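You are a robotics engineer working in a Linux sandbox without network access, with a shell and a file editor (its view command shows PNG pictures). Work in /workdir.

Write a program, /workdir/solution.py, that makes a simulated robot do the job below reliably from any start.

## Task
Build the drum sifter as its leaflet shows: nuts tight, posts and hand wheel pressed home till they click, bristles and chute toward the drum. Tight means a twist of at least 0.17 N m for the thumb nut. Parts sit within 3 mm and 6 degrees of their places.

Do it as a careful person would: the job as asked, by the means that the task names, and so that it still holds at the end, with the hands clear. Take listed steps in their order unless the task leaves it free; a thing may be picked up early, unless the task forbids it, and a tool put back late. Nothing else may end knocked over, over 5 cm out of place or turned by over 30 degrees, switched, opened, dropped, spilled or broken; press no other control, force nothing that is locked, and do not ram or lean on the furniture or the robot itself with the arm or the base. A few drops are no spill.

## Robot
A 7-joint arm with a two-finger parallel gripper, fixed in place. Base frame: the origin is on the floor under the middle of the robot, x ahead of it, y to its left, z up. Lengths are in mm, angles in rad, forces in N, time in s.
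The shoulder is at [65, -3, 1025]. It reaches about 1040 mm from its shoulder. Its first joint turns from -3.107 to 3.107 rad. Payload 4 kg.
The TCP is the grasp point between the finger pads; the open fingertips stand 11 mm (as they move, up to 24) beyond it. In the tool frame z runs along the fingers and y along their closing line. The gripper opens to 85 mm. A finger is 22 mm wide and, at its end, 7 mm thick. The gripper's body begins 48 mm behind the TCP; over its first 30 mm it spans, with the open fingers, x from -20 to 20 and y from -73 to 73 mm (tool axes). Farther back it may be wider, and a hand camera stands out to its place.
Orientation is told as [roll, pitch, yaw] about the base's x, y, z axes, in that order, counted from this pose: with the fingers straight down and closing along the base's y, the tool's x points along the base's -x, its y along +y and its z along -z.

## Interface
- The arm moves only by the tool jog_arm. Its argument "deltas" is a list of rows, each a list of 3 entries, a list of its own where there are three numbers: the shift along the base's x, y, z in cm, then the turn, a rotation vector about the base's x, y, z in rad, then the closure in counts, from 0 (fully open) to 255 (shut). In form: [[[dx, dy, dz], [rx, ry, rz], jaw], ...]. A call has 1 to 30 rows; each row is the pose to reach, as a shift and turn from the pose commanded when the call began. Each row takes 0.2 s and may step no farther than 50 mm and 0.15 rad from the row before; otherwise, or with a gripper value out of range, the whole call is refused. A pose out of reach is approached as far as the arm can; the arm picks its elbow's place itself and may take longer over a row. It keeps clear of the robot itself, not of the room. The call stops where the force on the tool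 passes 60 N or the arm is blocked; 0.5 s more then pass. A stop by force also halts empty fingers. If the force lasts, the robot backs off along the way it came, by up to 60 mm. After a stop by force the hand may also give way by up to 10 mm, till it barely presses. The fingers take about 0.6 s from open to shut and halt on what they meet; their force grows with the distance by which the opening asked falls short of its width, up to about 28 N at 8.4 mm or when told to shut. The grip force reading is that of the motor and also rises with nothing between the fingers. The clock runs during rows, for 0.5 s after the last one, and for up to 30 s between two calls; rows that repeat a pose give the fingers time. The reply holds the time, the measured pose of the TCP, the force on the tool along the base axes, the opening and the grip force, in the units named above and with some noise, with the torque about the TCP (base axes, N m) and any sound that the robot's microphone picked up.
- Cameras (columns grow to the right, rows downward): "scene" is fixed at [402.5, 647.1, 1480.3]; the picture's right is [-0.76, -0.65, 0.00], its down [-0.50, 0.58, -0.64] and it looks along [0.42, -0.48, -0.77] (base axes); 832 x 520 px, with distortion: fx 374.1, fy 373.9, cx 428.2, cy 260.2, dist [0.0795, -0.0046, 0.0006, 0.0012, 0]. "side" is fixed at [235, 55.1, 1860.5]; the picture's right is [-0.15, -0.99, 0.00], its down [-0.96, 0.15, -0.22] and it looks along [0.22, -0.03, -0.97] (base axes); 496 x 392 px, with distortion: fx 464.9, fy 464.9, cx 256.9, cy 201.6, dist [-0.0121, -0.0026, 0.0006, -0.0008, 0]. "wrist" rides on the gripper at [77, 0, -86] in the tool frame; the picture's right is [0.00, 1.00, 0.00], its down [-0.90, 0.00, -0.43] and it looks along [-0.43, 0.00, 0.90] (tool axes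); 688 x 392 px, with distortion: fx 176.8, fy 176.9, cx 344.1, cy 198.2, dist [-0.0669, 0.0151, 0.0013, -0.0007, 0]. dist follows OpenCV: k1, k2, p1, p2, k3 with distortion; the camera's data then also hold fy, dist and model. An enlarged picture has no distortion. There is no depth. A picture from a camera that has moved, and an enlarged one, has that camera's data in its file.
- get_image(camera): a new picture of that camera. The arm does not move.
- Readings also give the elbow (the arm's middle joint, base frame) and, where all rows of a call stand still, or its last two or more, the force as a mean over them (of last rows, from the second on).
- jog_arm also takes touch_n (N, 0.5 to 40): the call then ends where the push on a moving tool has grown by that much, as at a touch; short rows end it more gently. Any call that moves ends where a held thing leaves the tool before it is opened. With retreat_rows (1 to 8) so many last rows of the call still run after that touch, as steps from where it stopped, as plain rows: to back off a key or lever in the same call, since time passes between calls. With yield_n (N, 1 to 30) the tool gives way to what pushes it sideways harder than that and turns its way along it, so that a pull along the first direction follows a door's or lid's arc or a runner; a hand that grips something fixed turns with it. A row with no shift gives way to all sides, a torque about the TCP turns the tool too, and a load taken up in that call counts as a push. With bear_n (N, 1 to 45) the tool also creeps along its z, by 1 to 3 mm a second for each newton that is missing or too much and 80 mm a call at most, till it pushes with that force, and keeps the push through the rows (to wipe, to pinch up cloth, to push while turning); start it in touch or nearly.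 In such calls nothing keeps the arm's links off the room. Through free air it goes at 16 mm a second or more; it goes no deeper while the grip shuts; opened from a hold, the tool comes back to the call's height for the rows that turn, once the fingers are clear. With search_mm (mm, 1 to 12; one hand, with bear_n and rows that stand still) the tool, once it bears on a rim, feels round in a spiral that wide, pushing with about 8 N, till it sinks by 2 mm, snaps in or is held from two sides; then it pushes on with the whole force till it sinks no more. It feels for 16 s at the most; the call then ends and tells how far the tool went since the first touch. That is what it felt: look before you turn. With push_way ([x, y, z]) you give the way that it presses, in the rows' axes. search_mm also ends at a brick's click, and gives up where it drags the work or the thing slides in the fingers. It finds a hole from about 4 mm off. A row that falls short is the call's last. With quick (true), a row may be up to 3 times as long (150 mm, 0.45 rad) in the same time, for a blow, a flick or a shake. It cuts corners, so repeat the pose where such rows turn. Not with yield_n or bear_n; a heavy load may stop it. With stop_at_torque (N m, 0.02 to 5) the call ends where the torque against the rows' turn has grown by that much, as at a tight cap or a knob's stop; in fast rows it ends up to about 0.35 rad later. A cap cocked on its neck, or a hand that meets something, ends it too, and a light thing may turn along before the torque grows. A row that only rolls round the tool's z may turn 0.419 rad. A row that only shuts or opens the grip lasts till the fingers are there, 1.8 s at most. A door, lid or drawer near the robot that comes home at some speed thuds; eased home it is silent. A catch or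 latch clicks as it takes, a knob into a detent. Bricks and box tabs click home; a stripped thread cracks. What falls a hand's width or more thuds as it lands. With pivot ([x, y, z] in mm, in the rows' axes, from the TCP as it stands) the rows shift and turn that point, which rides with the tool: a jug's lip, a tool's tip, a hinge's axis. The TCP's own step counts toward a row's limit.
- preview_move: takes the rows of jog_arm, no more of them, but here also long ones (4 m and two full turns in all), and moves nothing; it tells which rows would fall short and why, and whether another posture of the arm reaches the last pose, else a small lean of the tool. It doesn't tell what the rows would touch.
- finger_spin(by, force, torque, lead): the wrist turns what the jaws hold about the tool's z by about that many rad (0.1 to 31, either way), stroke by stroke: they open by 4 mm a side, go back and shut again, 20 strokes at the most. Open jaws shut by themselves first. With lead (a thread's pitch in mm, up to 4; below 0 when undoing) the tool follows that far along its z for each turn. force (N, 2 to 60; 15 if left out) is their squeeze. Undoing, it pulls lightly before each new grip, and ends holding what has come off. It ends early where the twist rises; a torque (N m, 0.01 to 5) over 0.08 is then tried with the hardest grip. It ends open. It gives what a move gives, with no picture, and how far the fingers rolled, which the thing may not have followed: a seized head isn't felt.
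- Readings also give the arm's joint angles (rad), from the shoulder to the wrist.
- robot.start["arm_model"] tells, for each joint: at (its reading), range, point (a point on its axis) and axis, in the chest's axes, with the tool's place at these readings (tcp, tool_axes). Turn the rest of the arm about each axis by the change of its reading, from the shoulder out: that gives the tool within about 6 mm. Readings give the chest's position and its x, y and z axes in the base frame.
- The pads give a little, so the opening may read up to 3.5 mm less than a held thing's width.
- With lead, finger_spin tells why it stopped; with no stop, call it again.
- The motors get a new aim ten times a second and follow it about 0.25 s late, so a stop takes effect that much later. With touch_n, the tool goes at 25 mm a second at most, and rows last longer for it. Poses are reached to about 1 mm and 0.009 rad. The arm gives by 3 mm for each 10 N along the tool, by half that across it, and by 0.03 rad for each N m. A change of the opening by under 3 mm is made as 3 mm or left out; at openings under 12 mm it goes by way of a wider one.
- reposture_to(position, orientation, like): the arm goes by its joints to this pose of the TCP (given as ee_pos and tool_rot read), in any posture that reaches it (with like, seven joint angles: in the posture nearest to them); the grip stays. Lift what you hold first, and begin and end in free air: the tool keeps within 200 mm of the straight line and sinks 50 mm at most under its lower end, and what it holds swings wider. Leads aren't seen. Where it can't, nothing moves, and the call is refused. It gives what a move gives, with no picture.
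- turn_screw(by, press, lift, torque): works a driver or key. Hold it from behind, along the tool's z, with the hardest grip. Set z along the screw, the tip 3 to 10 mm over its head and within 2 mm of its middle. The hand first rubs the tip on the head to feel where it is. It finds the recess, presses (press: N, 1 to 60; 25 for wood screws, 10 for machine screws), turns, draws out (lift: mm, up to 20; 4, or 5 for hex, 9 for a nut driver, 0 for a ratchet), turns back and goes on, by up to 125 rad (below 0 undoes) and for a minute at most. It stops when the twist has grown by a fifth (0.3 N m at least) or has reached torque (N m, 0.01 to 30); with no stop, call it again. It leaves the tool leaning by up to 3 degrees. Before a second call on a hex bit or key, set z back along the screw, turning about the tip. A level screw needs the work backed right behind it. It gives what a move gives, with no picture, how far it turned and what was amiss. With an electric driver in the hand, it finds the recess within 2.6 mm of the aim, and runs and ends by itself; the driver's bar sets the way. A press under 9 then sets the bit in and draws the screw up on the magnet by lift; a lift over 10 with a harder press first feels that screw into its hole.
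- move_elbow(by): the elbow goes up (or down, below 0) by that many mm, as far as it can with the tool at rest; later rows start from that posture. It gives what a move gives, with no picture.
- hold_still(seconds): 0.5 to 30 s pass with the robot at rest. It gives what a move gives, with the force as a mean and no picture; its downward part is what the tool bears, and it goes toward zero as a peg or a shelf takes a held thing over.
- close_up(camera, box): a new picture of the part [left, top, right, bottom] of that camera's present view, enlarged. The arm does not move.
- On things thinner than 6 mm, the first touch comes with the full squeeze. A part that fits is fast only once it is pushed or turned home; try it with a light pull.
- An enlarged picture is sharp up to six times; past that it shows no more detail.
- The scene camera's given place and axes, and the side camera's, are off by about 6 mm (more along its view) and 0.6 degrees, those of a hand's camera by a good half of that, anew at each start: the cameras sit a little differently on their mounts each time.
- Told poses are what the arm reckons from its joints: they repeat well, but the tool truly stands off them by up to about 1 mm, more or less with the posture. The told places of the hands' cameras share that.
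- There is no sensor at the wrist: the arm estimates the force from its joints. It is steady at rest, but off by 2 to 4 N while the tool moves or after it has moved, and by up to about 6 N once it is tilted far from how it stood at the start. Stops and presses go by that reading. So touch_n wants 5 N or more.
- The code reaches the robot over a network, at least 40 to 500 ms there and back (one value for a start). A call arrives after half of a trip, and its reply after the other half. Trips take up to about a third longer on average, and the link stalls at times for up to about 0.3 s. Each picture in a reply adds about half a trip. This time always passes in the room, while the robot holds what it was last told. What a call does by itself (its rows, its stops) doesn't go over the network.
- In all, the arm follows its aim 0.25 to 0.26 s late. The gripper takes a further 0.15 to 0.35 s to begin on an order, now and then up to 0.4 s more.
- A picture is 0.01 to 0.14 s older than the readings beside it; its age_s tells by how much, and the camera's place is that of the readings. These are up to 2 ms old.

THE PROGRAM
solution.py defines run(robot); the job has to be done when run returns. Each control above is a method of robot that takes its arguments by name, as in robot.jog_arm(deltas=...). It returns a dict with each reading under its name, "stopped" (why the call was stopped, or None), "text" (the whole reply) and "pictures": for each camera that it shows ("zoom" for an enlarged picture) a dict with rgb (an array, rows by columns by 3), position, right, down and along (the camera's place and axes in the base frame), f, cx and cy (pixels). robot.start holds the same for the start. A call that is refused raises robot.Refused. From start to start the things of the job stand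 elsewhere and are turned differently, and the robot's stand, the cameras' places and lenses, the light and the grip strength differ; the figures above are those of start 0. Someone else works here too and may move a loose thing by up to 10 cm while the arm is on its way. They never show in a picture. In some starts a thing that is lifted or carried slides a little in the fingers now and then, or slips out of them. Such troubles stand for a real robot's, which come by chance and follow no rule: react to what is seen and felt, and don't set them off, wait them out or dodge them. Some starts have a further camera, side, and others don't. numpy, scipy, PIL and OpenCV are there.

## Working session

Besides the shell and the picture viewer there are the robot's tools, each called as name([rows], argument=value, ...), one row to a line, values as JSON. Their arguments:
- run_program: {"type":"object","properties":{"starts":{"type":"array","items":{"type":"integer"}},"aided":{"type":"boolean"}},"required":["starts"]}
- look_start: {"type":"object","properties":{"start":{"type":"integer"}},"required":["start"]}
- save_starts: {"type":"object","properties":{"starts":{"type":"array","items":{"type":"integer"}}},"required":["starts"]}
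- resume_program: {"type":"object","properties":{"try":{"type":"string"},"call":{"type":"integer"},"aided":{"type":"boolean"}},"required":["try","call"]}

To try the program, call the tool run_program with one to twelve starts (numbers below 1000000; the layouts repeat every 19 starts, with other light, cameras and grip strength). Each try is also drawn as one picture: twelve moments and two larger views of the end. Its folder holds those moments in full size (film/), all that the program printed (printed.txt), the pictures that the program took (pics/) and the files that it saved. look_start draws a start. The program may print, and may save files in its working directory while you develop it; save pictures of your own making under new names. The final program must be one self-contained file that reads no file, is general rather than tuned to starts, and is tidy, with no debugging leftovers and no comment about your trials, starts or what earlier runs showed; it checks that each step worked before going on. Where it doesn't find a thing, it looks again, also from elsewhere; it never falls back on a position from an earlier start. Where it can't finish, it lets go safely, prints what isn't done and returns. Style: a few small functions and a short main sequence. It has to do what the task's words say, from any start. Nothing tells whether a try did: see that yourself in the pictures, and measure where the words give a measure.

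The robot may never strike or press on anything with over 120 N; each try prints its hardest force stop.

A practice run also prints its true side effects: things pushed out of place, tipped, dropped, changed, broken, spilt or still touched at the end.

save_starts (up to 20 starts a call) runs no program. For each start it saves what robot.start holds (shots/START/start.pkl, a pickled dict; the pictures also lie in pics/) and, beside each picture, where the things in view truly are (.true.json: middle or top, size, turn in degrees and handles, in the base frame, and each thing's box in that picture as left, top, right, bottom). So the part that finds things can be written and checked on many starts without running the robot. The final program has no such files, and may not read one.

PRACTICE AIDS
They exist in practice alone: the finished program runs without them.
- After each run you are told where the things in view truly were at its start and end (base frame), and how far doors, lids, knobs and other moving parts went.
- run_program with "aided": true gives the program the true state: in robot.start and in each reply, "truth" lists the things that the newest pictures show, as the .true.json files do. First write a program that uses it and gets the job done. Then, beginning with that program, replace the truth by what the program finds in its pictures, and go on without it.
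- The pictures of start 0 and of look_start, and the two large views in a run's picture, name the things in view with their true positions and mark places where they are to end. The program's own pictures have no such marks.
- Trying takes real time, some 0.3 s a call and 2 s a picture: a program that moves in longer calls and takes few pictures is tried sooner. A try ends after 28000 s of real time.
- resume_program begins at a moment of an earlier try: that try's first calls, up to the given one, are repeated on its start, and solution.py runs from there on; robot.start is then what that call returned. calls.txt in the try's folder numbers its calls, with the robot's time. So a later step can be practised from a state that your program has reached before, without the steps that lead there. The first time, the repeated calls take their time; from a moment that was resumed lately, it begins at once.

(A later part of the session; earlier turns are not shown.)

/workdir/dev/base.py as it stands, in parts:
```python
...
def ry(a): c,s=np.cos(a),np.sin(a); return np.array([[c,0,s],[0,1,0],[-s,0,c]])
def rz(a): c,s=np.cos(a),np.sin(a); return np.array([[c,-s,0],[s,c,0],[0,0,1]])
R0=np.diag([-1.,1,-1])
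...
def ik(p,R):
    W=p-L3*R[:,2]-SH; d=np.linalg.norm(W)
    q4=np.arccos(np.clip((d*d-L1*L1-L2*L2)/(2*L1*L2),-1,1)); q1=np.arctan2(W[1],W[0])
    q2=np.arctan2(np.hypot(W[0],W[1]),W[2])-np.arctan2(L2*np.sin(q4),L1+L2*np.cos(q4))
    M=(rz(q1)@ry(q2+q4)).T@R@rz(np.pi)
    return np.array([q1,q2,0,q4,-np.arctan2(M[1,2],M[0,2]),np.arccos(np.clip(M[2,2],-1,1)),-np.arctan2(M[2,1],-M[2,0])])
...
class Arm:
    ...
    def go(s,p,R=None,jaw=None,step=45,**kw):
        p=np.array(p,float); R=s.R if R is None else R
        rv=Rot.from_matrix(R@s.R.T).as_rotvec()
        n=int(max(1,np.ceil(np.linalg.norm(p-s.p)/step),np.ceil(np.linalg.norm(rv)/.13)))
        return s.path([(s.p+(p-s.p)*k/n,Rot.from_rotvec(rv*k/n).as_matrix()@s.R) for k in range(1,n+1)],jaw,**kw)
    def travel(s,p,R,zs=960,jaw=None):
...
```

View /workdir/pics/a.png

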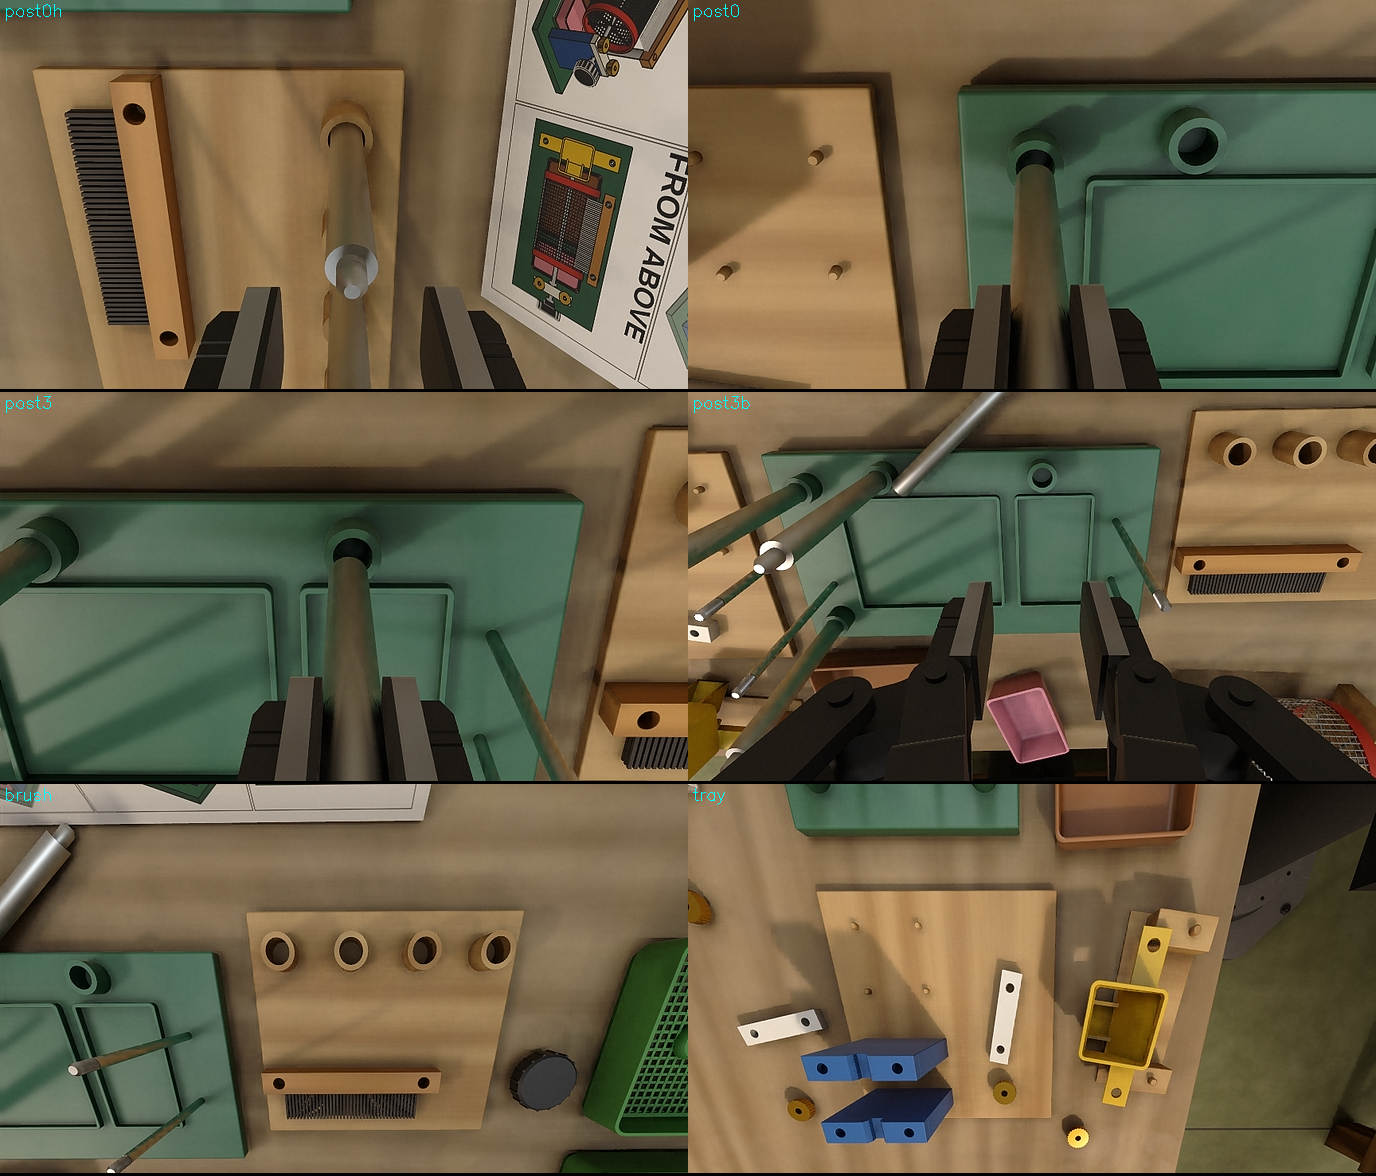

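```bash
cd /workdir; cat > dev/run.py <<'EOF'
def run(robot):
    a=Arm(robot); out=[]
    def stop(az,rad,side,lean,z=1065):
        R=rz(az)@ry(-lean)@rz(side*pi/2)@R0
        p=np.array([60+rad*np.cos(az),rad*np.sin(az),z])
        a.travel(p,R,zs=0)
        pic=robot.close_up(camera='wrist',box=[172,14,516,210])['pictures']['zoom']
        out.append(dict(pic=pic,p=a.p,R=a.R,q=a.q)); print(np.round(az,2),(a.p-p).round(1),a.q.round(2),ik(p,R).round(2),a.last['time_s'])
    a.go([a.p[0],a.p[1],1065])
    for az in np.radians(np.arange(110,-61,-17)): stop(az,540,-1,0)
    for az in np.radians(np.arange(-55,111,23)): stop(az,340,1,.3)
    pickle.dump(dict(views=out,start={k:v for k,v in robot.start.items()}),open('survey.pkl','wb'))
EOF
cat dev/base.py dev/exp.py dev/run.py > solution.py
```

```text
(no output)
```

run_program(starts=[0,1,2,3,4,5,6,7,8,9])

```text
start 0: the program ran to its end; ended at 46 s after 39 calls; force stops 0; side effects: none; picture: runs/013_start0/film.png
truly, at the start (base frame, mm): long catch pan middle [416.0, 143.0, 755.0], turned -88.0 degrees; short catch pan middle [380.0, -1.0, 755.0], turned 108.0 degrees; drum stand middle [605.0, 405.0, 799.0], turned -90.0 degrees; axle keeper middle [724.0, 336.0, 746.0], turned 101.0 degrees; drum stand middle [605.0, 355.0, 799.0], turned -90.0 degrees; axle keeper middle [506.0, 329.0, 755.0], turned -12.0 degrees; mesh drum middle [376.0, -233.0, 802.0], turned 176.0 degrees; drum brush middle [552.0, -206.0, 758.0], turned -90.0 degrees; feed hopper middle [405.0, 331.0, 784.0], turned -8.0 degrees; thumb nut middle [430.0, 452.0, 747.0], turned -25.0 degrees; thumb nut middle [509.0, 398.0, 756.0], turned -110.0 degrees; thumb nut middle [730.0, 419.0, 747.0], turned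 61.0 degrees; thumb nut middle [767.0, 241.0, 747.0], turned 94.0 degrees; hand wheel middle [563.0, -371.0, 752.0], turned -48.0 degrees; metal post middle [658.0, -155.0, 824.0], turned -90.0 degrees; metal post middle [658.0, -205.0, 824.0], turned -90.0 degrees
truly, at the end (base frame, mm): long catch pan middle [416.0, 143.0, 755.0], turned -88.0 degrees; short catch pan middle [380.0, -1.0, 755.0], turned 108.0 degrees; drum stand middle [605.0, 405.0, 799.0], turned -90.0 degrees; axle keeper middle [724.0, 336.0, 746.0], turned 101.0 degrees; drum stand middle [605.0, 355.0, 799.0], turned -90.0 degrees; axle keeper middle [506.0, 329.0, 755.0], turned -12.0 degrees; mesh drum middle [376.0, -233.0, 802.0], turned 176.0 degrees; drum brush middle [552.0, -206.0, 758.0], turned -90.0 degrees; feed hopper middle [405.0, 331.0, 784.0], turned -8.0 degrees; thumb nut middle [430.0, 452.0, 747.0], turned -25.0 degrees; thumb nut middle [509.0, 398.0, 756.0], turned -110.0 degrees; thumb nut middle [730.0, 419.0, 747.0], turned 61.0 degrees; thumb nut middle [767.0, 241.0, 747.0], turned 94.0 degrees; hand wheel middle [563.0, -371.0, 752.0], turned -48.0 degrees; metal post middle [658.0, -155.0, 824.0], turned -90.0 degrees; metal post middle [658.0, -205.0, 824.0], turned -90.0 degrees
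1.92 [0.2 0.5 0.4] [ 1.75  0.6  -0.35  1.    0.19  1.58  1.44] [ 1.92  0.57  0.    1.02 -0.    1.55  1.57] 3.9
1.62 [0.9 0.2 0.1] [ 1.48  0.58 -0.29  1.02  0.16  1.55  1.47] [ 1.62  0.57  0.    1.02 -0.    1.55  1.57] 5.8
1.33 [-0.5 -0.2 -0.2] [ 1.23  0.57 -0.19  1.02  0.1   1.55  1.51] [ 1.33  0.57  0.    1.02 -0.    1.55  1.57] 7.7
1.03 [-0.  -0.2  0.7] [ 0.97  0.57 -0.12  1.02  0.07  1.56  1.52] [ 1.03  0.57  0.    1.02 -0.    1.55  1.57] 9.6
0.73 [-0.4  0.1 -1.5] [ 0.72  0.57 -0.01  1.03  0.    1.55  1.57] [ 0.73  0.57  0.    1.02 -0.    1.55  1.57] 11.5
0.44 [ 0.5 -0.6  0.6] [ 0.46  0.56  0.06  1.02 -0.02  1.55  1.59] [ 0.44  0.57  0.    1.02 -0.    1.55  1.57] 13.5
0.14 [-0.3  0.6 -0.7] [ 0.22  0.56  0.16  1.03 -0.09  1.56  1.63] [ 0.14  0.57  0.    1.02 -0.    1.55  1.57] 15.4
-0.16 [ 0.2 -0.5  0.3] [-0.05  0.57  0.23  1.02 -0.12  1.56  1.66] [-0.16  0.57  0.    1.02 -0.    1.55  1.57] 17.3
-0.45 [-0.8  0.5  0.2] [-0.29  0.57  0.33  1.03 -0.18  1.57  1.69] [-0.45  0.57  0.    1.02 -0.    1.55  1.57] 19.2
-0.75 [0.7 0.8 0.5] [-0.53  0.58  0.44  1.04 -0.22  1.57  1.73] [-0.75  0.57  0.    1.02 -0.    1.55  1.57] 21.9
-1.05 [-0.7  0.1  0. ] [-0.81  0.59  0.5   1.03 -0.27  1.58  1.76] [-1.05  0.57  0.    1.02 -0.    1.55  1.57] 23.8
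-0.96 [ 0.9 -0.4  0. ] [-0.07 -0.21  0.72  1.98  0.22  1.03 -1.82] [-0.96 -0.13  0.    1.96 -0.    1.01 -1.57] 30.5
-0.56 [-0.6 -0.9 -0.5] [ 0.08 -0.18  0.55  1.98  0.14  1.02 -1.72] [-0.56 -0.13  0.    1.96 -0.    1.01 -1.57] 33.1
-0.16 [0.5 0.2 0.3] [ 0.24 -0.15  0.34  1.97  0.08  1.02 -1.66] [-0.16 -0.13  0.    1.96  0.    1.01 -1.57] 35.0
0.24 [-0.5  0.7  0.2] [ 0.45 -0.14  0.18  1.97  0.04  1.   -1.61] [ 0.24 -0.13  0.    1.96 -0.    1.01 -1.57] 36.9
0.65 [-0.  -0.7 -0.6] [ 0.61 -0.13 -0.03  1.96 -0.    1.01 -1.56] [ 0.65 -0.13  0.    1.96  0.    1.01 -1.57] 38.8
1.05 [-0.1 -0.2  0.3] [ 0.77 -0.13 -0.23  1.96 -0.04  1.01 -1.51] [ 1.05 -0.13  0.    1.96 -0.    1.01 -1.57] 40.6
1.45 [1.1 0.3 0.2] [ 1.   -0.13 -0.36  1.95 -0.1   1.01 -1.45] [ 1.45 -0.13  0.    1.96  0.    1.01 -1.57] 43.2
1.85 [-0.4  0.1  0.1] [ 1.48 -0.13 -0.32  1.95 -0.05  1.01 -1.5 ] [ 1.85 -0.13  0.    1.96  0.    1.01 -1.57] 45.8

start 1: the program ran to its end; ended at 45 s after 39 calls; force stops 0; side effects: none; picture: runs/013_start1/film.png
truly, at the start (base frame, mm): long catch pan middle [360.0, 275.0, 755.0], turned -90.0 degrees; short catch pan middle [371.0, 136.0, 755.0], turned -178.0 degrees; drum stand middle [555.0, 555.0, 799.0], turned -90.0 degrees; axle keeper middle [643.0, 657.0, 746.0], turned -109.0 degrees; drum stand middle [555.0, 505.0, 799.0], turned -90.0 degrees; axle keeper middle [535.0, 647.0, 746.0], turned 139.0 degrees; mesh drum middle [356.0, -77.0, 802.0], turned 180.0 degrees; drum brush middle [457.0, -55.0, 756.0], turned 92.0 degrees; feed hopper middle [330.0, 437.0, 787.0], turned 8.0 degrees; thumb nut middle [396.0, 383.0, 750.0], turned 157.0 degrees; thumb nut middle [423.0, 457.0, 756.0], turned 36.0 degrees; thumb nut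 middle [737.0, 504.0, 747.0], turned -140.0 degrees; thumb nut middle [486.0, 442.0, 756.0], turned -122.0 degrees; hand wheel middle [715.0, -75.0, 752.0], turned 180.0 degrees; metal post middle [608.0, -5.0, 824.0], turned -90.0 degrees; metal post middle [608.0, -55.0, 824.0], turned -90.0 degrees
truly, at the end (base frame, mm): long catch pan middle [360.0, 275.0, 755.0], turned -90.0 degrees; short catch pan middle [371.0, 136.0, 755.0], turned -178.0 degrees; drum stand middle [555.0, 555.0, 799.0], turned -90.0 degrees; axle keeper middle [643.0, 657.0, 746.0], turned -109.0 degrees; drum stand middle [555.0, 505.0, 799.0], turned -90.0 degrees; axle keeper middle [535.0, 647.0, 746.0], turned 139.0 degrees; mesh drum middle [356.0, -77.0, 802.0], turned 180.0 degrees; drum brush middle [457.0, -55.0, 756.0], turned 92.0 degrees; feed hopper middle [330.0, 437.0, 787.0], turned 8.0 degrees; thumb nut middle [396.0, 383.0, 750.0], turned 157.0 degrees; thumb nut middle [423.0, 457.0, 756.0], turned 36.0 degrees; thumb nut middle [737.0, 504.0, 747.0], turned -140.0 degrees; thumb nut middle [486.0, 442.0, 756.0], turned -122.0 degrees; hand wheel middle [715.0, -75.0, 752.0], turned 180.0 degrees; metal post middle [608.0, -5.0, 824.0], turned -90.0 degrees; metal post middle [608.0, -55.0, 824.0], turned -90.0 degrees
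1.92 [ 1.  -0.1  0.5] [ 1.73  0.59 -0.38  1.02  0.21  1.56  1.44] [ 1.92  0.57  0.    1.02 -0.    1.55  1.57] 3.9
1.62 [-2.4  0.5 -0.9] [ 1.47  0.6  -0.32  1.01  0.17  1.57  1.46] [ 1.62  0.57  0.    1.02 -0.    1.55  1.57] 6.4
1.33 [0.6 0.1 0. ] [ 1.22  0.58 -0.21  1.01  0.12  1.56  1.5 ] [ 1.33  0.57  0.    1.02 -0.    1.55  1.57] 8.2
1.03 [-0.1 -0.6  0.1] [ 0.95  0.57 -0.15  1.02  0.08  1.56  1.52] [ 1.03  0.57  0.    1.02 -0.    1.55  1.57] 10.0
0.73 [-0.1  1.1  0.3] [ 0.72  0.56 -0.03  1.02  0.02  1.55  1.56] [ 0.73  0.57  0.    1.02 -0.    1.55  1.57] 12.5
0.44 [ 0.5 -0.5 -0.7] [ 0.45  0.56  0.03  1.02 -0.02  1.55  1.58] [ 0.44  0.57  0.    1.02 -0.    1.55  1.57] 14.3
0.14 [-0.   0.7  0.3] [ 0.21  0.57  0.14  1.02 -0.08  1.56  1.63] [ 0.14  0.57  0.    1.02 -0.    1.55  1.57] 16.1
-0.16 [0.2 0.4 0.1] [-0.05  0.56  0.21  1.04 -0.11  1.55  1.65] [-0.16  0.57  0.    1.02 -0.    1.55  1.57] 18.6
-0.45 [ 0.2 -0.6 -0.3] [-0.3   0.57  0.31  1.03 -0.17  1.57  1.68] [-0.45  0.57  0.    1.02 -0.    1.55  1.57] 20.5
-0.75 [-0.4 -0.1  0.2] [-0.55  0.58  0.41  1.03 -0.22  1.57  1.72] [-0.75  0.57  0.    1.02 -0.    1.55  1.57] 22.4
-1.05 [1.4 0.1 0.4] [-0.81  0.59  0.48  1.03 -0.25  1.58  1.74] [-1.05  0.57  0.    1.02 -0.    1.55  1.57] 25.0
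-0.96 [-0.4 -0.5  0.1] [-0.1  -0.21  0.71  1.98  0.21  1.03 -1.8 ] [-0.96 -0.13  0.    1.96 -0.    1.01 -1.57] 30.9
-0.56 [-0.4 -0.8 -0.7] [ 0.06 -0.17  0.53  1.98  0.12  1.02 -1.7 ] [-0.56 -0.13  0.    1.96 -0.    1.01 -1.57] 33.4
-0.16 [-0.3  0.8  0. ] [ 0.22 -0.15  0.32  1.97  0.08  1.01 -1.66] [-0.16 -0.13  0.    1.96  0.    1.01 -1.57] 35.2
0.24 [-0.5  0.5  0.3] [ 0.43 -0.14  0.16  1.97  0.03  1.01 -1.6 ] [ 0.24 -0.13  0.    1.96 -0.    1.01 -1.57] 37.0
0.65 [-0.  -1.   0.6] [ 0.58 -0.13 -0.05  1.96 -0.01  1.02 -1.56] [ 0.65 -0.13  0.    1.96  0.    1.01 -1.57] 38.7
1.05 [ 0.2  0.6 -0.2] [ 0.75 -0.13 -0.26  1.96 -0.05  1.01 -1.51] [ 1.05 -0.13  0.    1.96 -0.    1.01 -1.57] 40.5
1.45 [-0.6 -0.7 -0.6] [ 0.96 -0.14 -0.4   1.96 -0.1   1.01 -1.46] [ 1.45 -0.13  0.    1.96  0.    1.01 -1.57] 42.4
1.85 [ 0.8 -0.7  0.3] [ 1.41 -0.13 -0.37  1.95 -0.08  1.02 -1.47] [ 1.85 -0.13  0.    1.96  0.    1.01 -1.57] 45.1

start 2: the program ran to its end; ended at 46 s after 39 calls; force stops 0; side effects: none; picture: runs/013_start2/film.png
truly, at the start (base frame, mm): long catch pan middle [173.0, 364.0, 755.0], turned -148.0 degrees; short catch pan middle [298.0, 292.0, 755.0], turned -39.0 degrees; drum stand middle [141.0, 714.0, 799.0], turned -45.0 degrees; axle keeper middle [224.0, 809.0, 746.0], turned -109.0 degrees; drum stand middle [177.0, 679.0, 799.0], turned -45.0 degrees; axle keeper middle [327.0, 766.0, 746.0], turned 85.0 degrees; mesh drum middle [436.0, 102.0, 802.0], turned -144.0 degrees; drum brush middle [626.0, 161.0, 758.0], turned 163.0 degrees; feed hopper middle [67.0, 480.0, 787.0], turned 44.0 degrees; thumb nut middle [26.0, 725.0, 747.0], turned 150.0 degrees; thumb nut middle [119.0, 562.0, 756.0], turned 111.0 degrees; thumb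 nut middle [-30.0, 583.0, 747.0], turned 3.0 degrees; thumb nut middle [204.0, 252.0, 747.0], turned 165.0 degrees; hand wheel middle [738.0, 388.0, 752.0], turned 168.0 degrees; metal post middle [552.0, 338.0, 824.0], turned -43.0 degrees; metal post middle [589.0, 304.0, 824.0], turned -43.0 degrees
truly, at the end (base frame, mm): long catch pan middle [173.0, 364.0, 755.0], turned -148.0 degrees; short catch pan middle [298.0, 292.0, 755.0], turned -39.0 degrees; drum stand middle [141.0, 714.0, 799.0], turned -45.0 degrees; axle keeper middle [224.0, 809.0, 746.0], turned -109.0 degrees; drum stand middle [177.0, 679.0, 799.0], turned -45.0 degrees; axle keeper middle [327.0, 766.0, 746.0], turned 85.0 degrees; mesh drum middle [436.0, 102.0, 802.0], turned -144.0 degrees; drum brush middle [626.0, 161.0, 758.0], turned 163.0 degrees; feed hopper middle [67.0, 480.0, 787.0], turned 44.0 degrees; thumb nut middle [26.0, 725.0, 747.0], turned 150.0 degrees; thumb nut middle [119.0, 562.0, 756.0], turned 111.0 degrees; thumb nut middle [-30.0, 583.0, 747.0], turned 3.0 degrees; thumb nut middle [204.0, 252.0, 747.0], turned 165.0 degrees; hand wheel middle [738.0, 388.0, 752.0], turned 168.0 degrees; metal post middle [552.0, 338.0, 824.0], turned -43.0 degrees; metal post middle [589.0, 304.0, 824.0], turned -43.0 degrees
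1.92 [1.9 0.3 0.3] [ 1.74  0.59 -0.37  1.01  0.21  1.57  1.44] [ 1.92  0.57  0.    1.02 -0.    1.55  1.57] 4.5
1.62 [-2.3 -0.5 -1. ] [ 1.47  0.59 -0.31  1.01  0.17  1.56  1.46] [ 1.62  0.57  0.    1.02 -0.    1.55  1.57] 6.9
1.33 [ 0.4  0.5 -0.1] [ 1.22  0.58 -0.21  1.01  0.11  1.56  1.5 ] [ 1.33  0.57  0.    1.02 -0.    1.55  1.57] 8.5
1.03 [-0.2 -0.5  0. ] [ 0.96  0.57 -0.14  1.02  0.08  1.56  1.52] [ 1.03  0.57  0.    1.02 -0.    1.55  1.57] 10.2
0.73 [0.1 0.8 0.1] [ 0.72  0.57 -0.03  1.02  0.02  1.55  1.56] [ 0.73  0.57  0.    1.02 -0.    1.55  1.57] 12.6
0.44 [ 1.  -0.1  0.5] [ 0.45  0.57  0.04  1.02 -0.02  1.56  1.58] [ 0.44  0.57  0.    1.02 -0.    1.55  1.57] 14.9
0.14 [-0.4  0.9  0.7] [ 0.22  0.56  0.15  1.03 -0.08  1.55  1.62] [ 0.14  0.57  0.    1.02 -0.    1.55  1.57] 17.3
-0.16 [ 0.  -0.5 -0.6] [-0.05  0.56  0.21  1.03 -0.11  1.56  1.65] [-0.16  0.57  0.    1.02 -0.    1.55  1.57] 19.1
-0.45 [ 0.8  0.7 -0.3] [-0.3   0.57  0.32  1.03 -0.17  1.56  1.69] [-0.45  0.57  0.    1.02 -0.    1.55  1.57] 21.5
-0.75 [-0.6 -0.3 -0.2] [-0.56  0.57  0.39  1.03 -0.21  1.57  1.71] [-0.75  0.57  0.    1.02 -0.    1.55  1.57] 23.3
-1.05 [ 0.5 -1.  -0.6] [-0.81  0.59  0.49  1.03 -0.26  1.58  1.74] [-1.05  0.57  0.    1.02 -0.    1.55  1.57] 25.8
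-0.96 [0.1 0.  0.6] [-0.09 -0.21  0.71  1.98  0.22  1.03 -1.81] [-0.96 -0.13  0.    1.96 -0.    1.01 -1.57] 31.6
-0.56 [-1.3 -0.9 -0.1] [ 0.07 -0.18  0.53  1.98  0.13  1.02 -1.71] [-0.56 -0.13  0.    1.96 -0.    1.01 -1.57] 34.0
-0.16 [ 0.3  0.9 -0.2] [ 0.23 -0.15  0.33  1.97  0.08  1.01 -1.65] [-0.16 -0.13  0.    1.96  0.    1.01 -1.57] 35.6
0.24 [-0.2 -0.4  0.4] [ 0.44 -0.14  0.17  1.97  0.03  1.01 -1.61] [ 0.24 -0.13  0.    1.96 -0.    1.01 -1.57] 37.4
0.65 [-0.4 -0.4 -0.2] [ 0.6  -0.13 -0.04  1.96 -0.01  1.01 -1.55] [ 0.65 -0.13  0.    1.96  0.    1.01 -1.57] 39.0
1.05 [1.3 0.3 0.2] [ 0.76 -0.13 -0.24  1.96 -0.06  1.01 -1.5 ] [ 1.05 -0.13  0.    1.96 -0.    1.01 -1.57] 41.4
1.45 [-0.   0.1  0.4] [ 0.97 -0.13 -0.41  1.95 -0.08  1.01 -1.47] [ 1.45 -0.13  0.    1.96  0.    1.01 -1.57] 43.4
1.85 [-0.7 -0.2 -0.3] [ 1.42 -0.13 -0.37  1.96 -0.07  1.01 -1.48] [ 1.85 -0.13  0.    1.96  0.    1.01 -1.57] 45.7

start 3: the program ran to its end; ended at 42 s after 39 calls; force stops 0; side effects: none; picture: runs/013_start3/film.png
truly, at the start (base frame, mm): long catch pan middle [384.0, 230.0, 755.0], turned 128.0 degrees; short catch pan middle [392.0, 93.0, 755.0], turned -97.0 degrees; drum stand middle [605.0, 505.0, 799.0], turned -90.0 degrees; axle keeper middle [420.0, 579.0, 746.0], turned 1.0 degrees; drum stand middle [605.0, 455.0, 799.0], turned -90.0 degrees; axle keeper middle [606.0, 384.0, 755.0], turned -157.0 degrees; mesh drum middle [376.0, -145.0, 802.0], turned 180.0 degrees; drum brush middle [559.0, -103.0, 758.0], turned -88.0 degrees; feed hopper middle [397.0, 402.0, 787.0], turned -2.0 degrees; thumb nut middle [784.0, 458.0, 747.0], turned 146.0 degrees; thumb nut middle [725.0, 418.0, 747.0], turned 113.0 degrees; thumb nut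 middle [534.0, 449.0, 756.0], turned 81.0 degrees; thumb nut middle [328.0, 399.0, 747.0], turned 114.0 degrees; hand wheel middle [747.0, -289.0, 752.0], turned 38.0 degrees; metal post middle [663.0, -48.0, 824.0], turned -88.0 degrees; metal post middle [665.0, -98.0, 824.0], turned -88.0 degrees
truly, at the end (base frame, mm): long catch pan middle [384.0, 230.0, 755.0], turned 128.0 degrees; short catch pan middle [392.0, 93.0, 755.0], turned -97.0 degrees; drum stand middle [605.0, 505.0, 799.0], turned -90.0 degrees; axle keeper middle [420.0, 579.0, 746.0], turned 1.0 degrees; drum stand middle [605.0, 455.0, 799.0], turned -90.0 degrees; axle keeper middle [606.0, 384.0, 755.0], turned -157.0 degrees; mesh drum middle [376.0, -145.0, 802.0], turned 180.0 degrees; drum brush middle [559.0, -103.0, 758.0], turned -88.0 degrees; feed hopper middle [397.0, 402.0, 787.0], turned -2.0 degrees; thumb nut middle [784.0, 458.0, 747.0], turned 146.0 degrees; thumb nut middle [725.0, 418.0, 747.0], turned 113.0 degrees; thumb nut middle [534.0, 449.0, 756.0], turned 81.0 degrees; thumb nut middle [328.0, 399.0, 747.0], turned 114.0 degrees; hand wheel middle [747.0, -289.0, 752.0], turned 38.0 degrees; metal post middle [663.0, -48.0, 824.0], turned -88.0 degrees; metal post middle [665.0, -98.0, 824.0], turned -88.0 degrees
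1.92 [0.8 0.7 1. ] [ 1.55  0.7  -0.85  0.99  0.5   1.64  1.26] [ 1.92  0.57  0.    1.02 -0.    1.55  1.57] 5.3
1.62 [-2.1 -0.4 -1.4] [ 1.27  0.67 -0.79  1.01  0.46  1.61  1.28] [ 1.62  0.57  0.    1.02 -0.    1.55  1.57] 7.5
1.33 [ 0.3 -0.5  0.5] [ 1.    0.66 -0.72  1.    0.41  1.61  1.3 ] [ 1.33  0.57  0.    1.02 -0.    1.55  1.57] 9.0
1.03 [ 0.8  0.5 -0.1] [ 0.74  0.65 -0.65  0.99  0.38  1.61  1.33] [ 1.03  0.57  0.    1.02 -0.    1.55  1.57] 10.6
0.73 [0.2 0.2 0. ] [ 0.46  0.63 -0.58  1.01  0.33  1.58  1.36] [ 0.73  0.57  0.    1.02 -0.    1.55  1.57] 12.9
0.44 [-0.1  0.4  0.7] [ 0.19  0.61 -0.5   1.01  0.28  1.58  1.39] [ 0.44  0.57  0.    1.02 -0.    1.55  1.57] 14.4
0.14 [-0.6  0.  -0.1] [-0.08  0.61 -0.45  1.01  0.25  1.58  1.41] [ 0.14  0.57  0.    1.02 -0.    1.55  1.57] 15.8
-0.16 [ 0.6 -0.3 -0.7] [-0.33  0.6  -0.36  1.01  0.21  1.57  1.44] [-0.16  0.57  0.    1.02 -0.    1.55  1.57] 17.3
-0.45 [ 0.1  0.8 -0.2] [-0.59  0.58 -0.28  1.02  0.16  1.56  1.48] [-0.45  0.57  0.    1.02 -0.    1.55  1.57] 18.8
-0.75 [ 0.9 -0.5  0. ] [-0.84  0.58 -0.19  1.01  0.1   1.56  1.5 ] [-0.75  0.57  0.    1.02 -0.    1.55  1.57] 21.0
-1.05 [-0.9 -0.1  0. ] [-1.1   0.57 -0.1   1.02  0.05  1.56  1.55] [-1.05  0.57  0.    1.02 -0.    1.55  1.57] 22.4
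-0.96 [ 0.6 -0.4  0. ] [-0.77 -0.14  0.17  1.97  0.03  1.01 -1.6 ] [-0.96 -0.13  0.    1.96 -0.    1.01 -1.57] 28.7
-0.56 [-0.   0.3  0.1] [-0.58 -0.13 -0.02  1.96 -0.01  1.01 -1.57] [-0.56 -0.13  0.    1.96 -0.    1.01 -1.57] 30.3
-0.16 [-0.8  0.6  0.3] [-0.33 -0.13 -0.14  1.96 -0.03  1.01 -1.53] [-0.16 -0.13  0.    1.96  0.    1.01 -1.57] 32.3
0.24 [ 0.2 -0.8  0.2] [-0.15 -0.13 -0.33  1.96 -0.07  1.01 -1.48] [ 0.24 -0.13  0.    1.96 -0.    1.01 -1.57] 33.8
0.65 [-0.3 -0.   0. ] [ 0.03 -0.14 -0.52  1.95 -0.11  1.02 -1.44] [ 0.65 -0.13  0.    1.96  0.    1.01 -1.57] 35.2
1.05 [ 0.3  0.1 -0.4] [ 0.2  -0.16 -0.7   1.95 -0.16  1.02 -1.37] [ 1.05 -0.13  0.    1.96 -0.    1.01 -1.57] 36.7
1.45 [ 0.1 -0.4  0.1] [ 0.37 -0.2  -0.86  1.95 -0.25  1.04 -1.26] [ 1.45 -0.13  0.    1.96  0.    1.01 -1.57] 38.3
1.85 [ 0.  -0.  -0.2] [ 1.45 -0.13 -0.33  1.95 -0.08  1.01 -1.48] [ 1.85 -0.13  0.    1.96  0.    1.01 -1.57] 41.8

start 4: the program ran to its end; ended at 39 s after 39 calls; force stops 0; side effects: none; picture: runs/013_start4/film.png
truly, at the start (base frame, mm): long catch pan middle [404.0, 204.0, 755.0], turned -89.0 degrees; short catch pan middle [389.0, 82.0, 755.0], turned -89.0 degrees; drum stand middle [606.0, 488.0, 799.0], turned -93.0 degrees; axle keeper middle [710.0, 462.0, 746.0], turned -157.0 degrees; drum stand middle [604.0, 439.0, 799.0], turned -93.0 degrees; axle keeper middle [487.0, 380.0, 755.0], turned 171.0 degrees; mesh drum middle [375.0, -143.0, 802.0], turned -179.0 degrees; drum brush middle [552.0, -101.0, 758.0], turned -90.0 degrees; feed hopper middle [375.0, 431.0, 787.0], turned 14.0 degrees; thumb nut middle [457.0, 532.0, 751.0], turned 28.0 degrees; thumb nut middle [549.0, 394.0, 756.0], turned -128.0 degrees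; thumb nut middle [526.0, 452.0, 756.0], turned -27.0 degrees; thumb nut middle [625.0, 552.0, 747.0], turned -124.0 degrees; hand wheel middle [820.0, -162.0, 752.0], turned 172.0 degrees; metal post middle [658.0, -49.0, 824.0], turned -90.0 degrees; metal post middle [658.0, -99.0, 824.0], turned -90.0 degrees
truly, at the end (base frame, mm): long catch pan middle [404.0, 204.0, 755.0], turned -89.0 degrees; short catch pan middle [389.0, 82.0, 755.0], turned -89.0 degrees; drum stand middle [606.0, 488.0, 799.0], turned -93.0 degrees; axle keeper middle [710.0, 462.0, 746.0], turned -157.0 degrees; drum stand middle [604.0, 439.0, 799.0], turned -93.0 degrees; axle keeper middle [487.0, 380.0, 755.0], turned 171.0 degrees; mesh drum middle [375.0, -143.0, 802.0], turned -179.0 degrees; drum brush middle [552.0, -101.0, 758.0], turned -90.0 degrees; feed hopper middle [375.0, 431.0, 787.0], turned 14.0 degrees; thumb nut middle [457.0, 532.0, 751.0], turned 28.0 degrees; thumb nut middle [549.0, 394.0, 756.0], turned -128.0 degrees; thumb nut middle [526.0, 452.0, 756.0], turned -27.0 degrees; thumb nut middle [625.0, 552.0, 747.0], turned -124.0 degrees; hand wheel middle [820.0, -162.0, 752.0], turned 172.0 degrees; metal post middle [658.0, -49.0, 824.0], turned -90.0 degrees; metal post middle [658.0, -99.0, 824.0], turned -90.0 degrees
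1.92 [ 1.1 -0.2 -0.1] [ 1.74  0.59 -0.36  1.01  0.2   1.57  1.44] [ 1.92  0.57  0.    1.02 -0.    1.55  1.57] 4.1
1.62 [-1.7  0.1  0.5] [ 1.48  0.59 -0.3   1.01  0.17  1.56  1.47] [ 1.62  0.57  0.    1.02 -0.    1.55  1.57] 6.3
1.33 [-0.1 -0.2 -0.8] [ 1.23  0.58 -0.2   1.02  0.11  1.56  1.5 ] [ 1.33  0.57  0.    1.02 -0.    1.55  1.57] 7.8
1.03 [0.3 0.8 0.4] [ 0.96  0.57 -0.13  1.02  0.08  1.55  1.52] [ 1.03  0.57  0.    1.02 -0.    1.55  1.57] 10.0
0.73 [-0.3 -0.3 -1. ] [ 0.71  0.56 -0.03  1.03  0.01  1.55  1.57] [ 0.73  0.57  0.    1.02 -0.    1.55  1.57] 11.4
0.44 [ 0.6 -0.2  0.3] [ 0.46  0.57  0.04  1.02 -0.02  1.56  1.58] [ 0.44  0.57  0.    1.02 -0.    1.55  1.57] 13.0
0.14 [-0.2  1.1  0.4] [ 0.22  0.57  0.15  1.02 -0.08  1.56  1.63] [ 0.14  0.57  0.    1.02 -0.    1.55  1.57] 15.4
-0.16 [ 0.2 -0.8  0.6] [-0.04  0.57  0.25  1.02 -0.14  1.57  1.67] [-0.16  0.57  0.    1.02 -0.    1.55  1.57] 16.8
-0.45 [ 0.4  0.7 -0.7] [-0.3   0.57  0.31  1.03 -0.17  1.56  1.68] [-0.45  0.57  0.    1.02 -0.    1.55  1.57] 18.3
-0.75 [-0.2  0.2  0.4] [-0.55  0.58  0.42  1.03 -0.22  1.57  1.72] [-0.75  0.57  0.    1.02 -0.    1.55  1.57] 19.7
-1.05 [-0.4 -0.2 -0.2] [-0.81  0.58  0.48  1.04 -0.26  1.57  1.74] [-1.05  0.57  0.    1.02 -0.    1.55  1.57] 21.2
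-0.96 [ 0.9 -1.1  0.2] [-0.11 -0.2   0.7   1.98  0.2   1.03 -1.79] [-0.96 -0.13  0.    1.96 -0.    1.01 -1.57] 27.4
-0.56 [-0.2  0.9 -0.5] [ 0.09 -0.17  0.54  1.98  0.14  1.02 -1.72] [-0.56 -0.13  0.    1.96 -0.    1.01 -1.57] 28.9
-0.16 [ 0.3  0.1 -0.3] [ 0.24 -0.15  0.34  1.97  0.08  1.01 -1.66] [-0.16 -0.13  0.    1.96  0.    1.01 -1.57] 30.3
0.24 [-0.6 -0.3  0.3] [ 0.46 -0.14  0.19  1.97  0.04  1.01 -1.61] [ 0.24 -0.13  0.    1.96 -0.    1.01 -1.57] 31.8
0.65 [0.4 0.2 0.5] [ 0.62 -0.13 -0.02  1.96 -0.    1.01 -1.56] [ 0.65 -0.13  0.    1.96  0.    1.01 -1.57] 33.4
1.05 [-0.6 -0.6 -0.2] [ 0.78 -0.13 -0.22  1.96 -0.06  1.01 -1.5 ] [ 1.05 -0.13  0.    1.96 -0.    1.01 -1.57] 34.9
1.45 [-0.2  0.1 -0.3] [ 1.   -0.13 -0.38  1.96 -0.08  1.01 -1.48] [ 1.45 -0.13  0.    1.96  0.    1.01 -1.57] 36.3
1.85 [-0.2 -0.2 -0.3] [ 1.41 -0.13 -0.38  1.95 -0.08  1.01 -1.48] [ 1.85 -0.13  0.    1.96  0.    1.01 -1.57] 38.5

start 5: the program ran to its end; ended at 47 s after 39 calls; force stops 0; side effects: none; picture: runs/013_start5/film.png
truly, at the start (base frame, mm): long catch pan middle [356.0, 91.0, 755.0], turned 173.0 degrees; short catch pan middle [365.0, -56.0, 755.0], turned -76.0 degrees; drum stand middle [544.0, 341.0, 799.0], turned -93.0 degrees; axle keeper middle [590.0, 459.0, 746.0], turned -63.0 degrees; drum stand middle [541.0, 292.0, 799.0], turned -93.0 degrees; axle keeper middle [443.0, 332.0, 755.0], turned 72.0 degrees; mesh drum middle [344.0, -281.0, 802.0], turned -176.0 degrees; drum brush middle [497.0, -278.0, 758.0], turned -91.0 degrees; feed hopper middle [284.0, 306.0, 784.0], turned -157.0 degrees; thumb nut middle [363.0, 444.0, 747.0], turned 130.0 degrees; thumb nut middle [502.0, 463.0, 747.0], turned -130.0 degrees; thumb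 nut middle [708.0, 423.0, 747.0], turned 137.0 degrees; thumb nut middle [489.0, 414.0, 747.0], turned 161.0 degrees; hand wheel middle [684.0, -182.0, 752.0], turned 102.0 degrees; metal post middle [603.0, -229.0, 824.0], turned -91.0 degrees; metal post middle [603.0, -279.0, 824.0], turned -91.0 degrees
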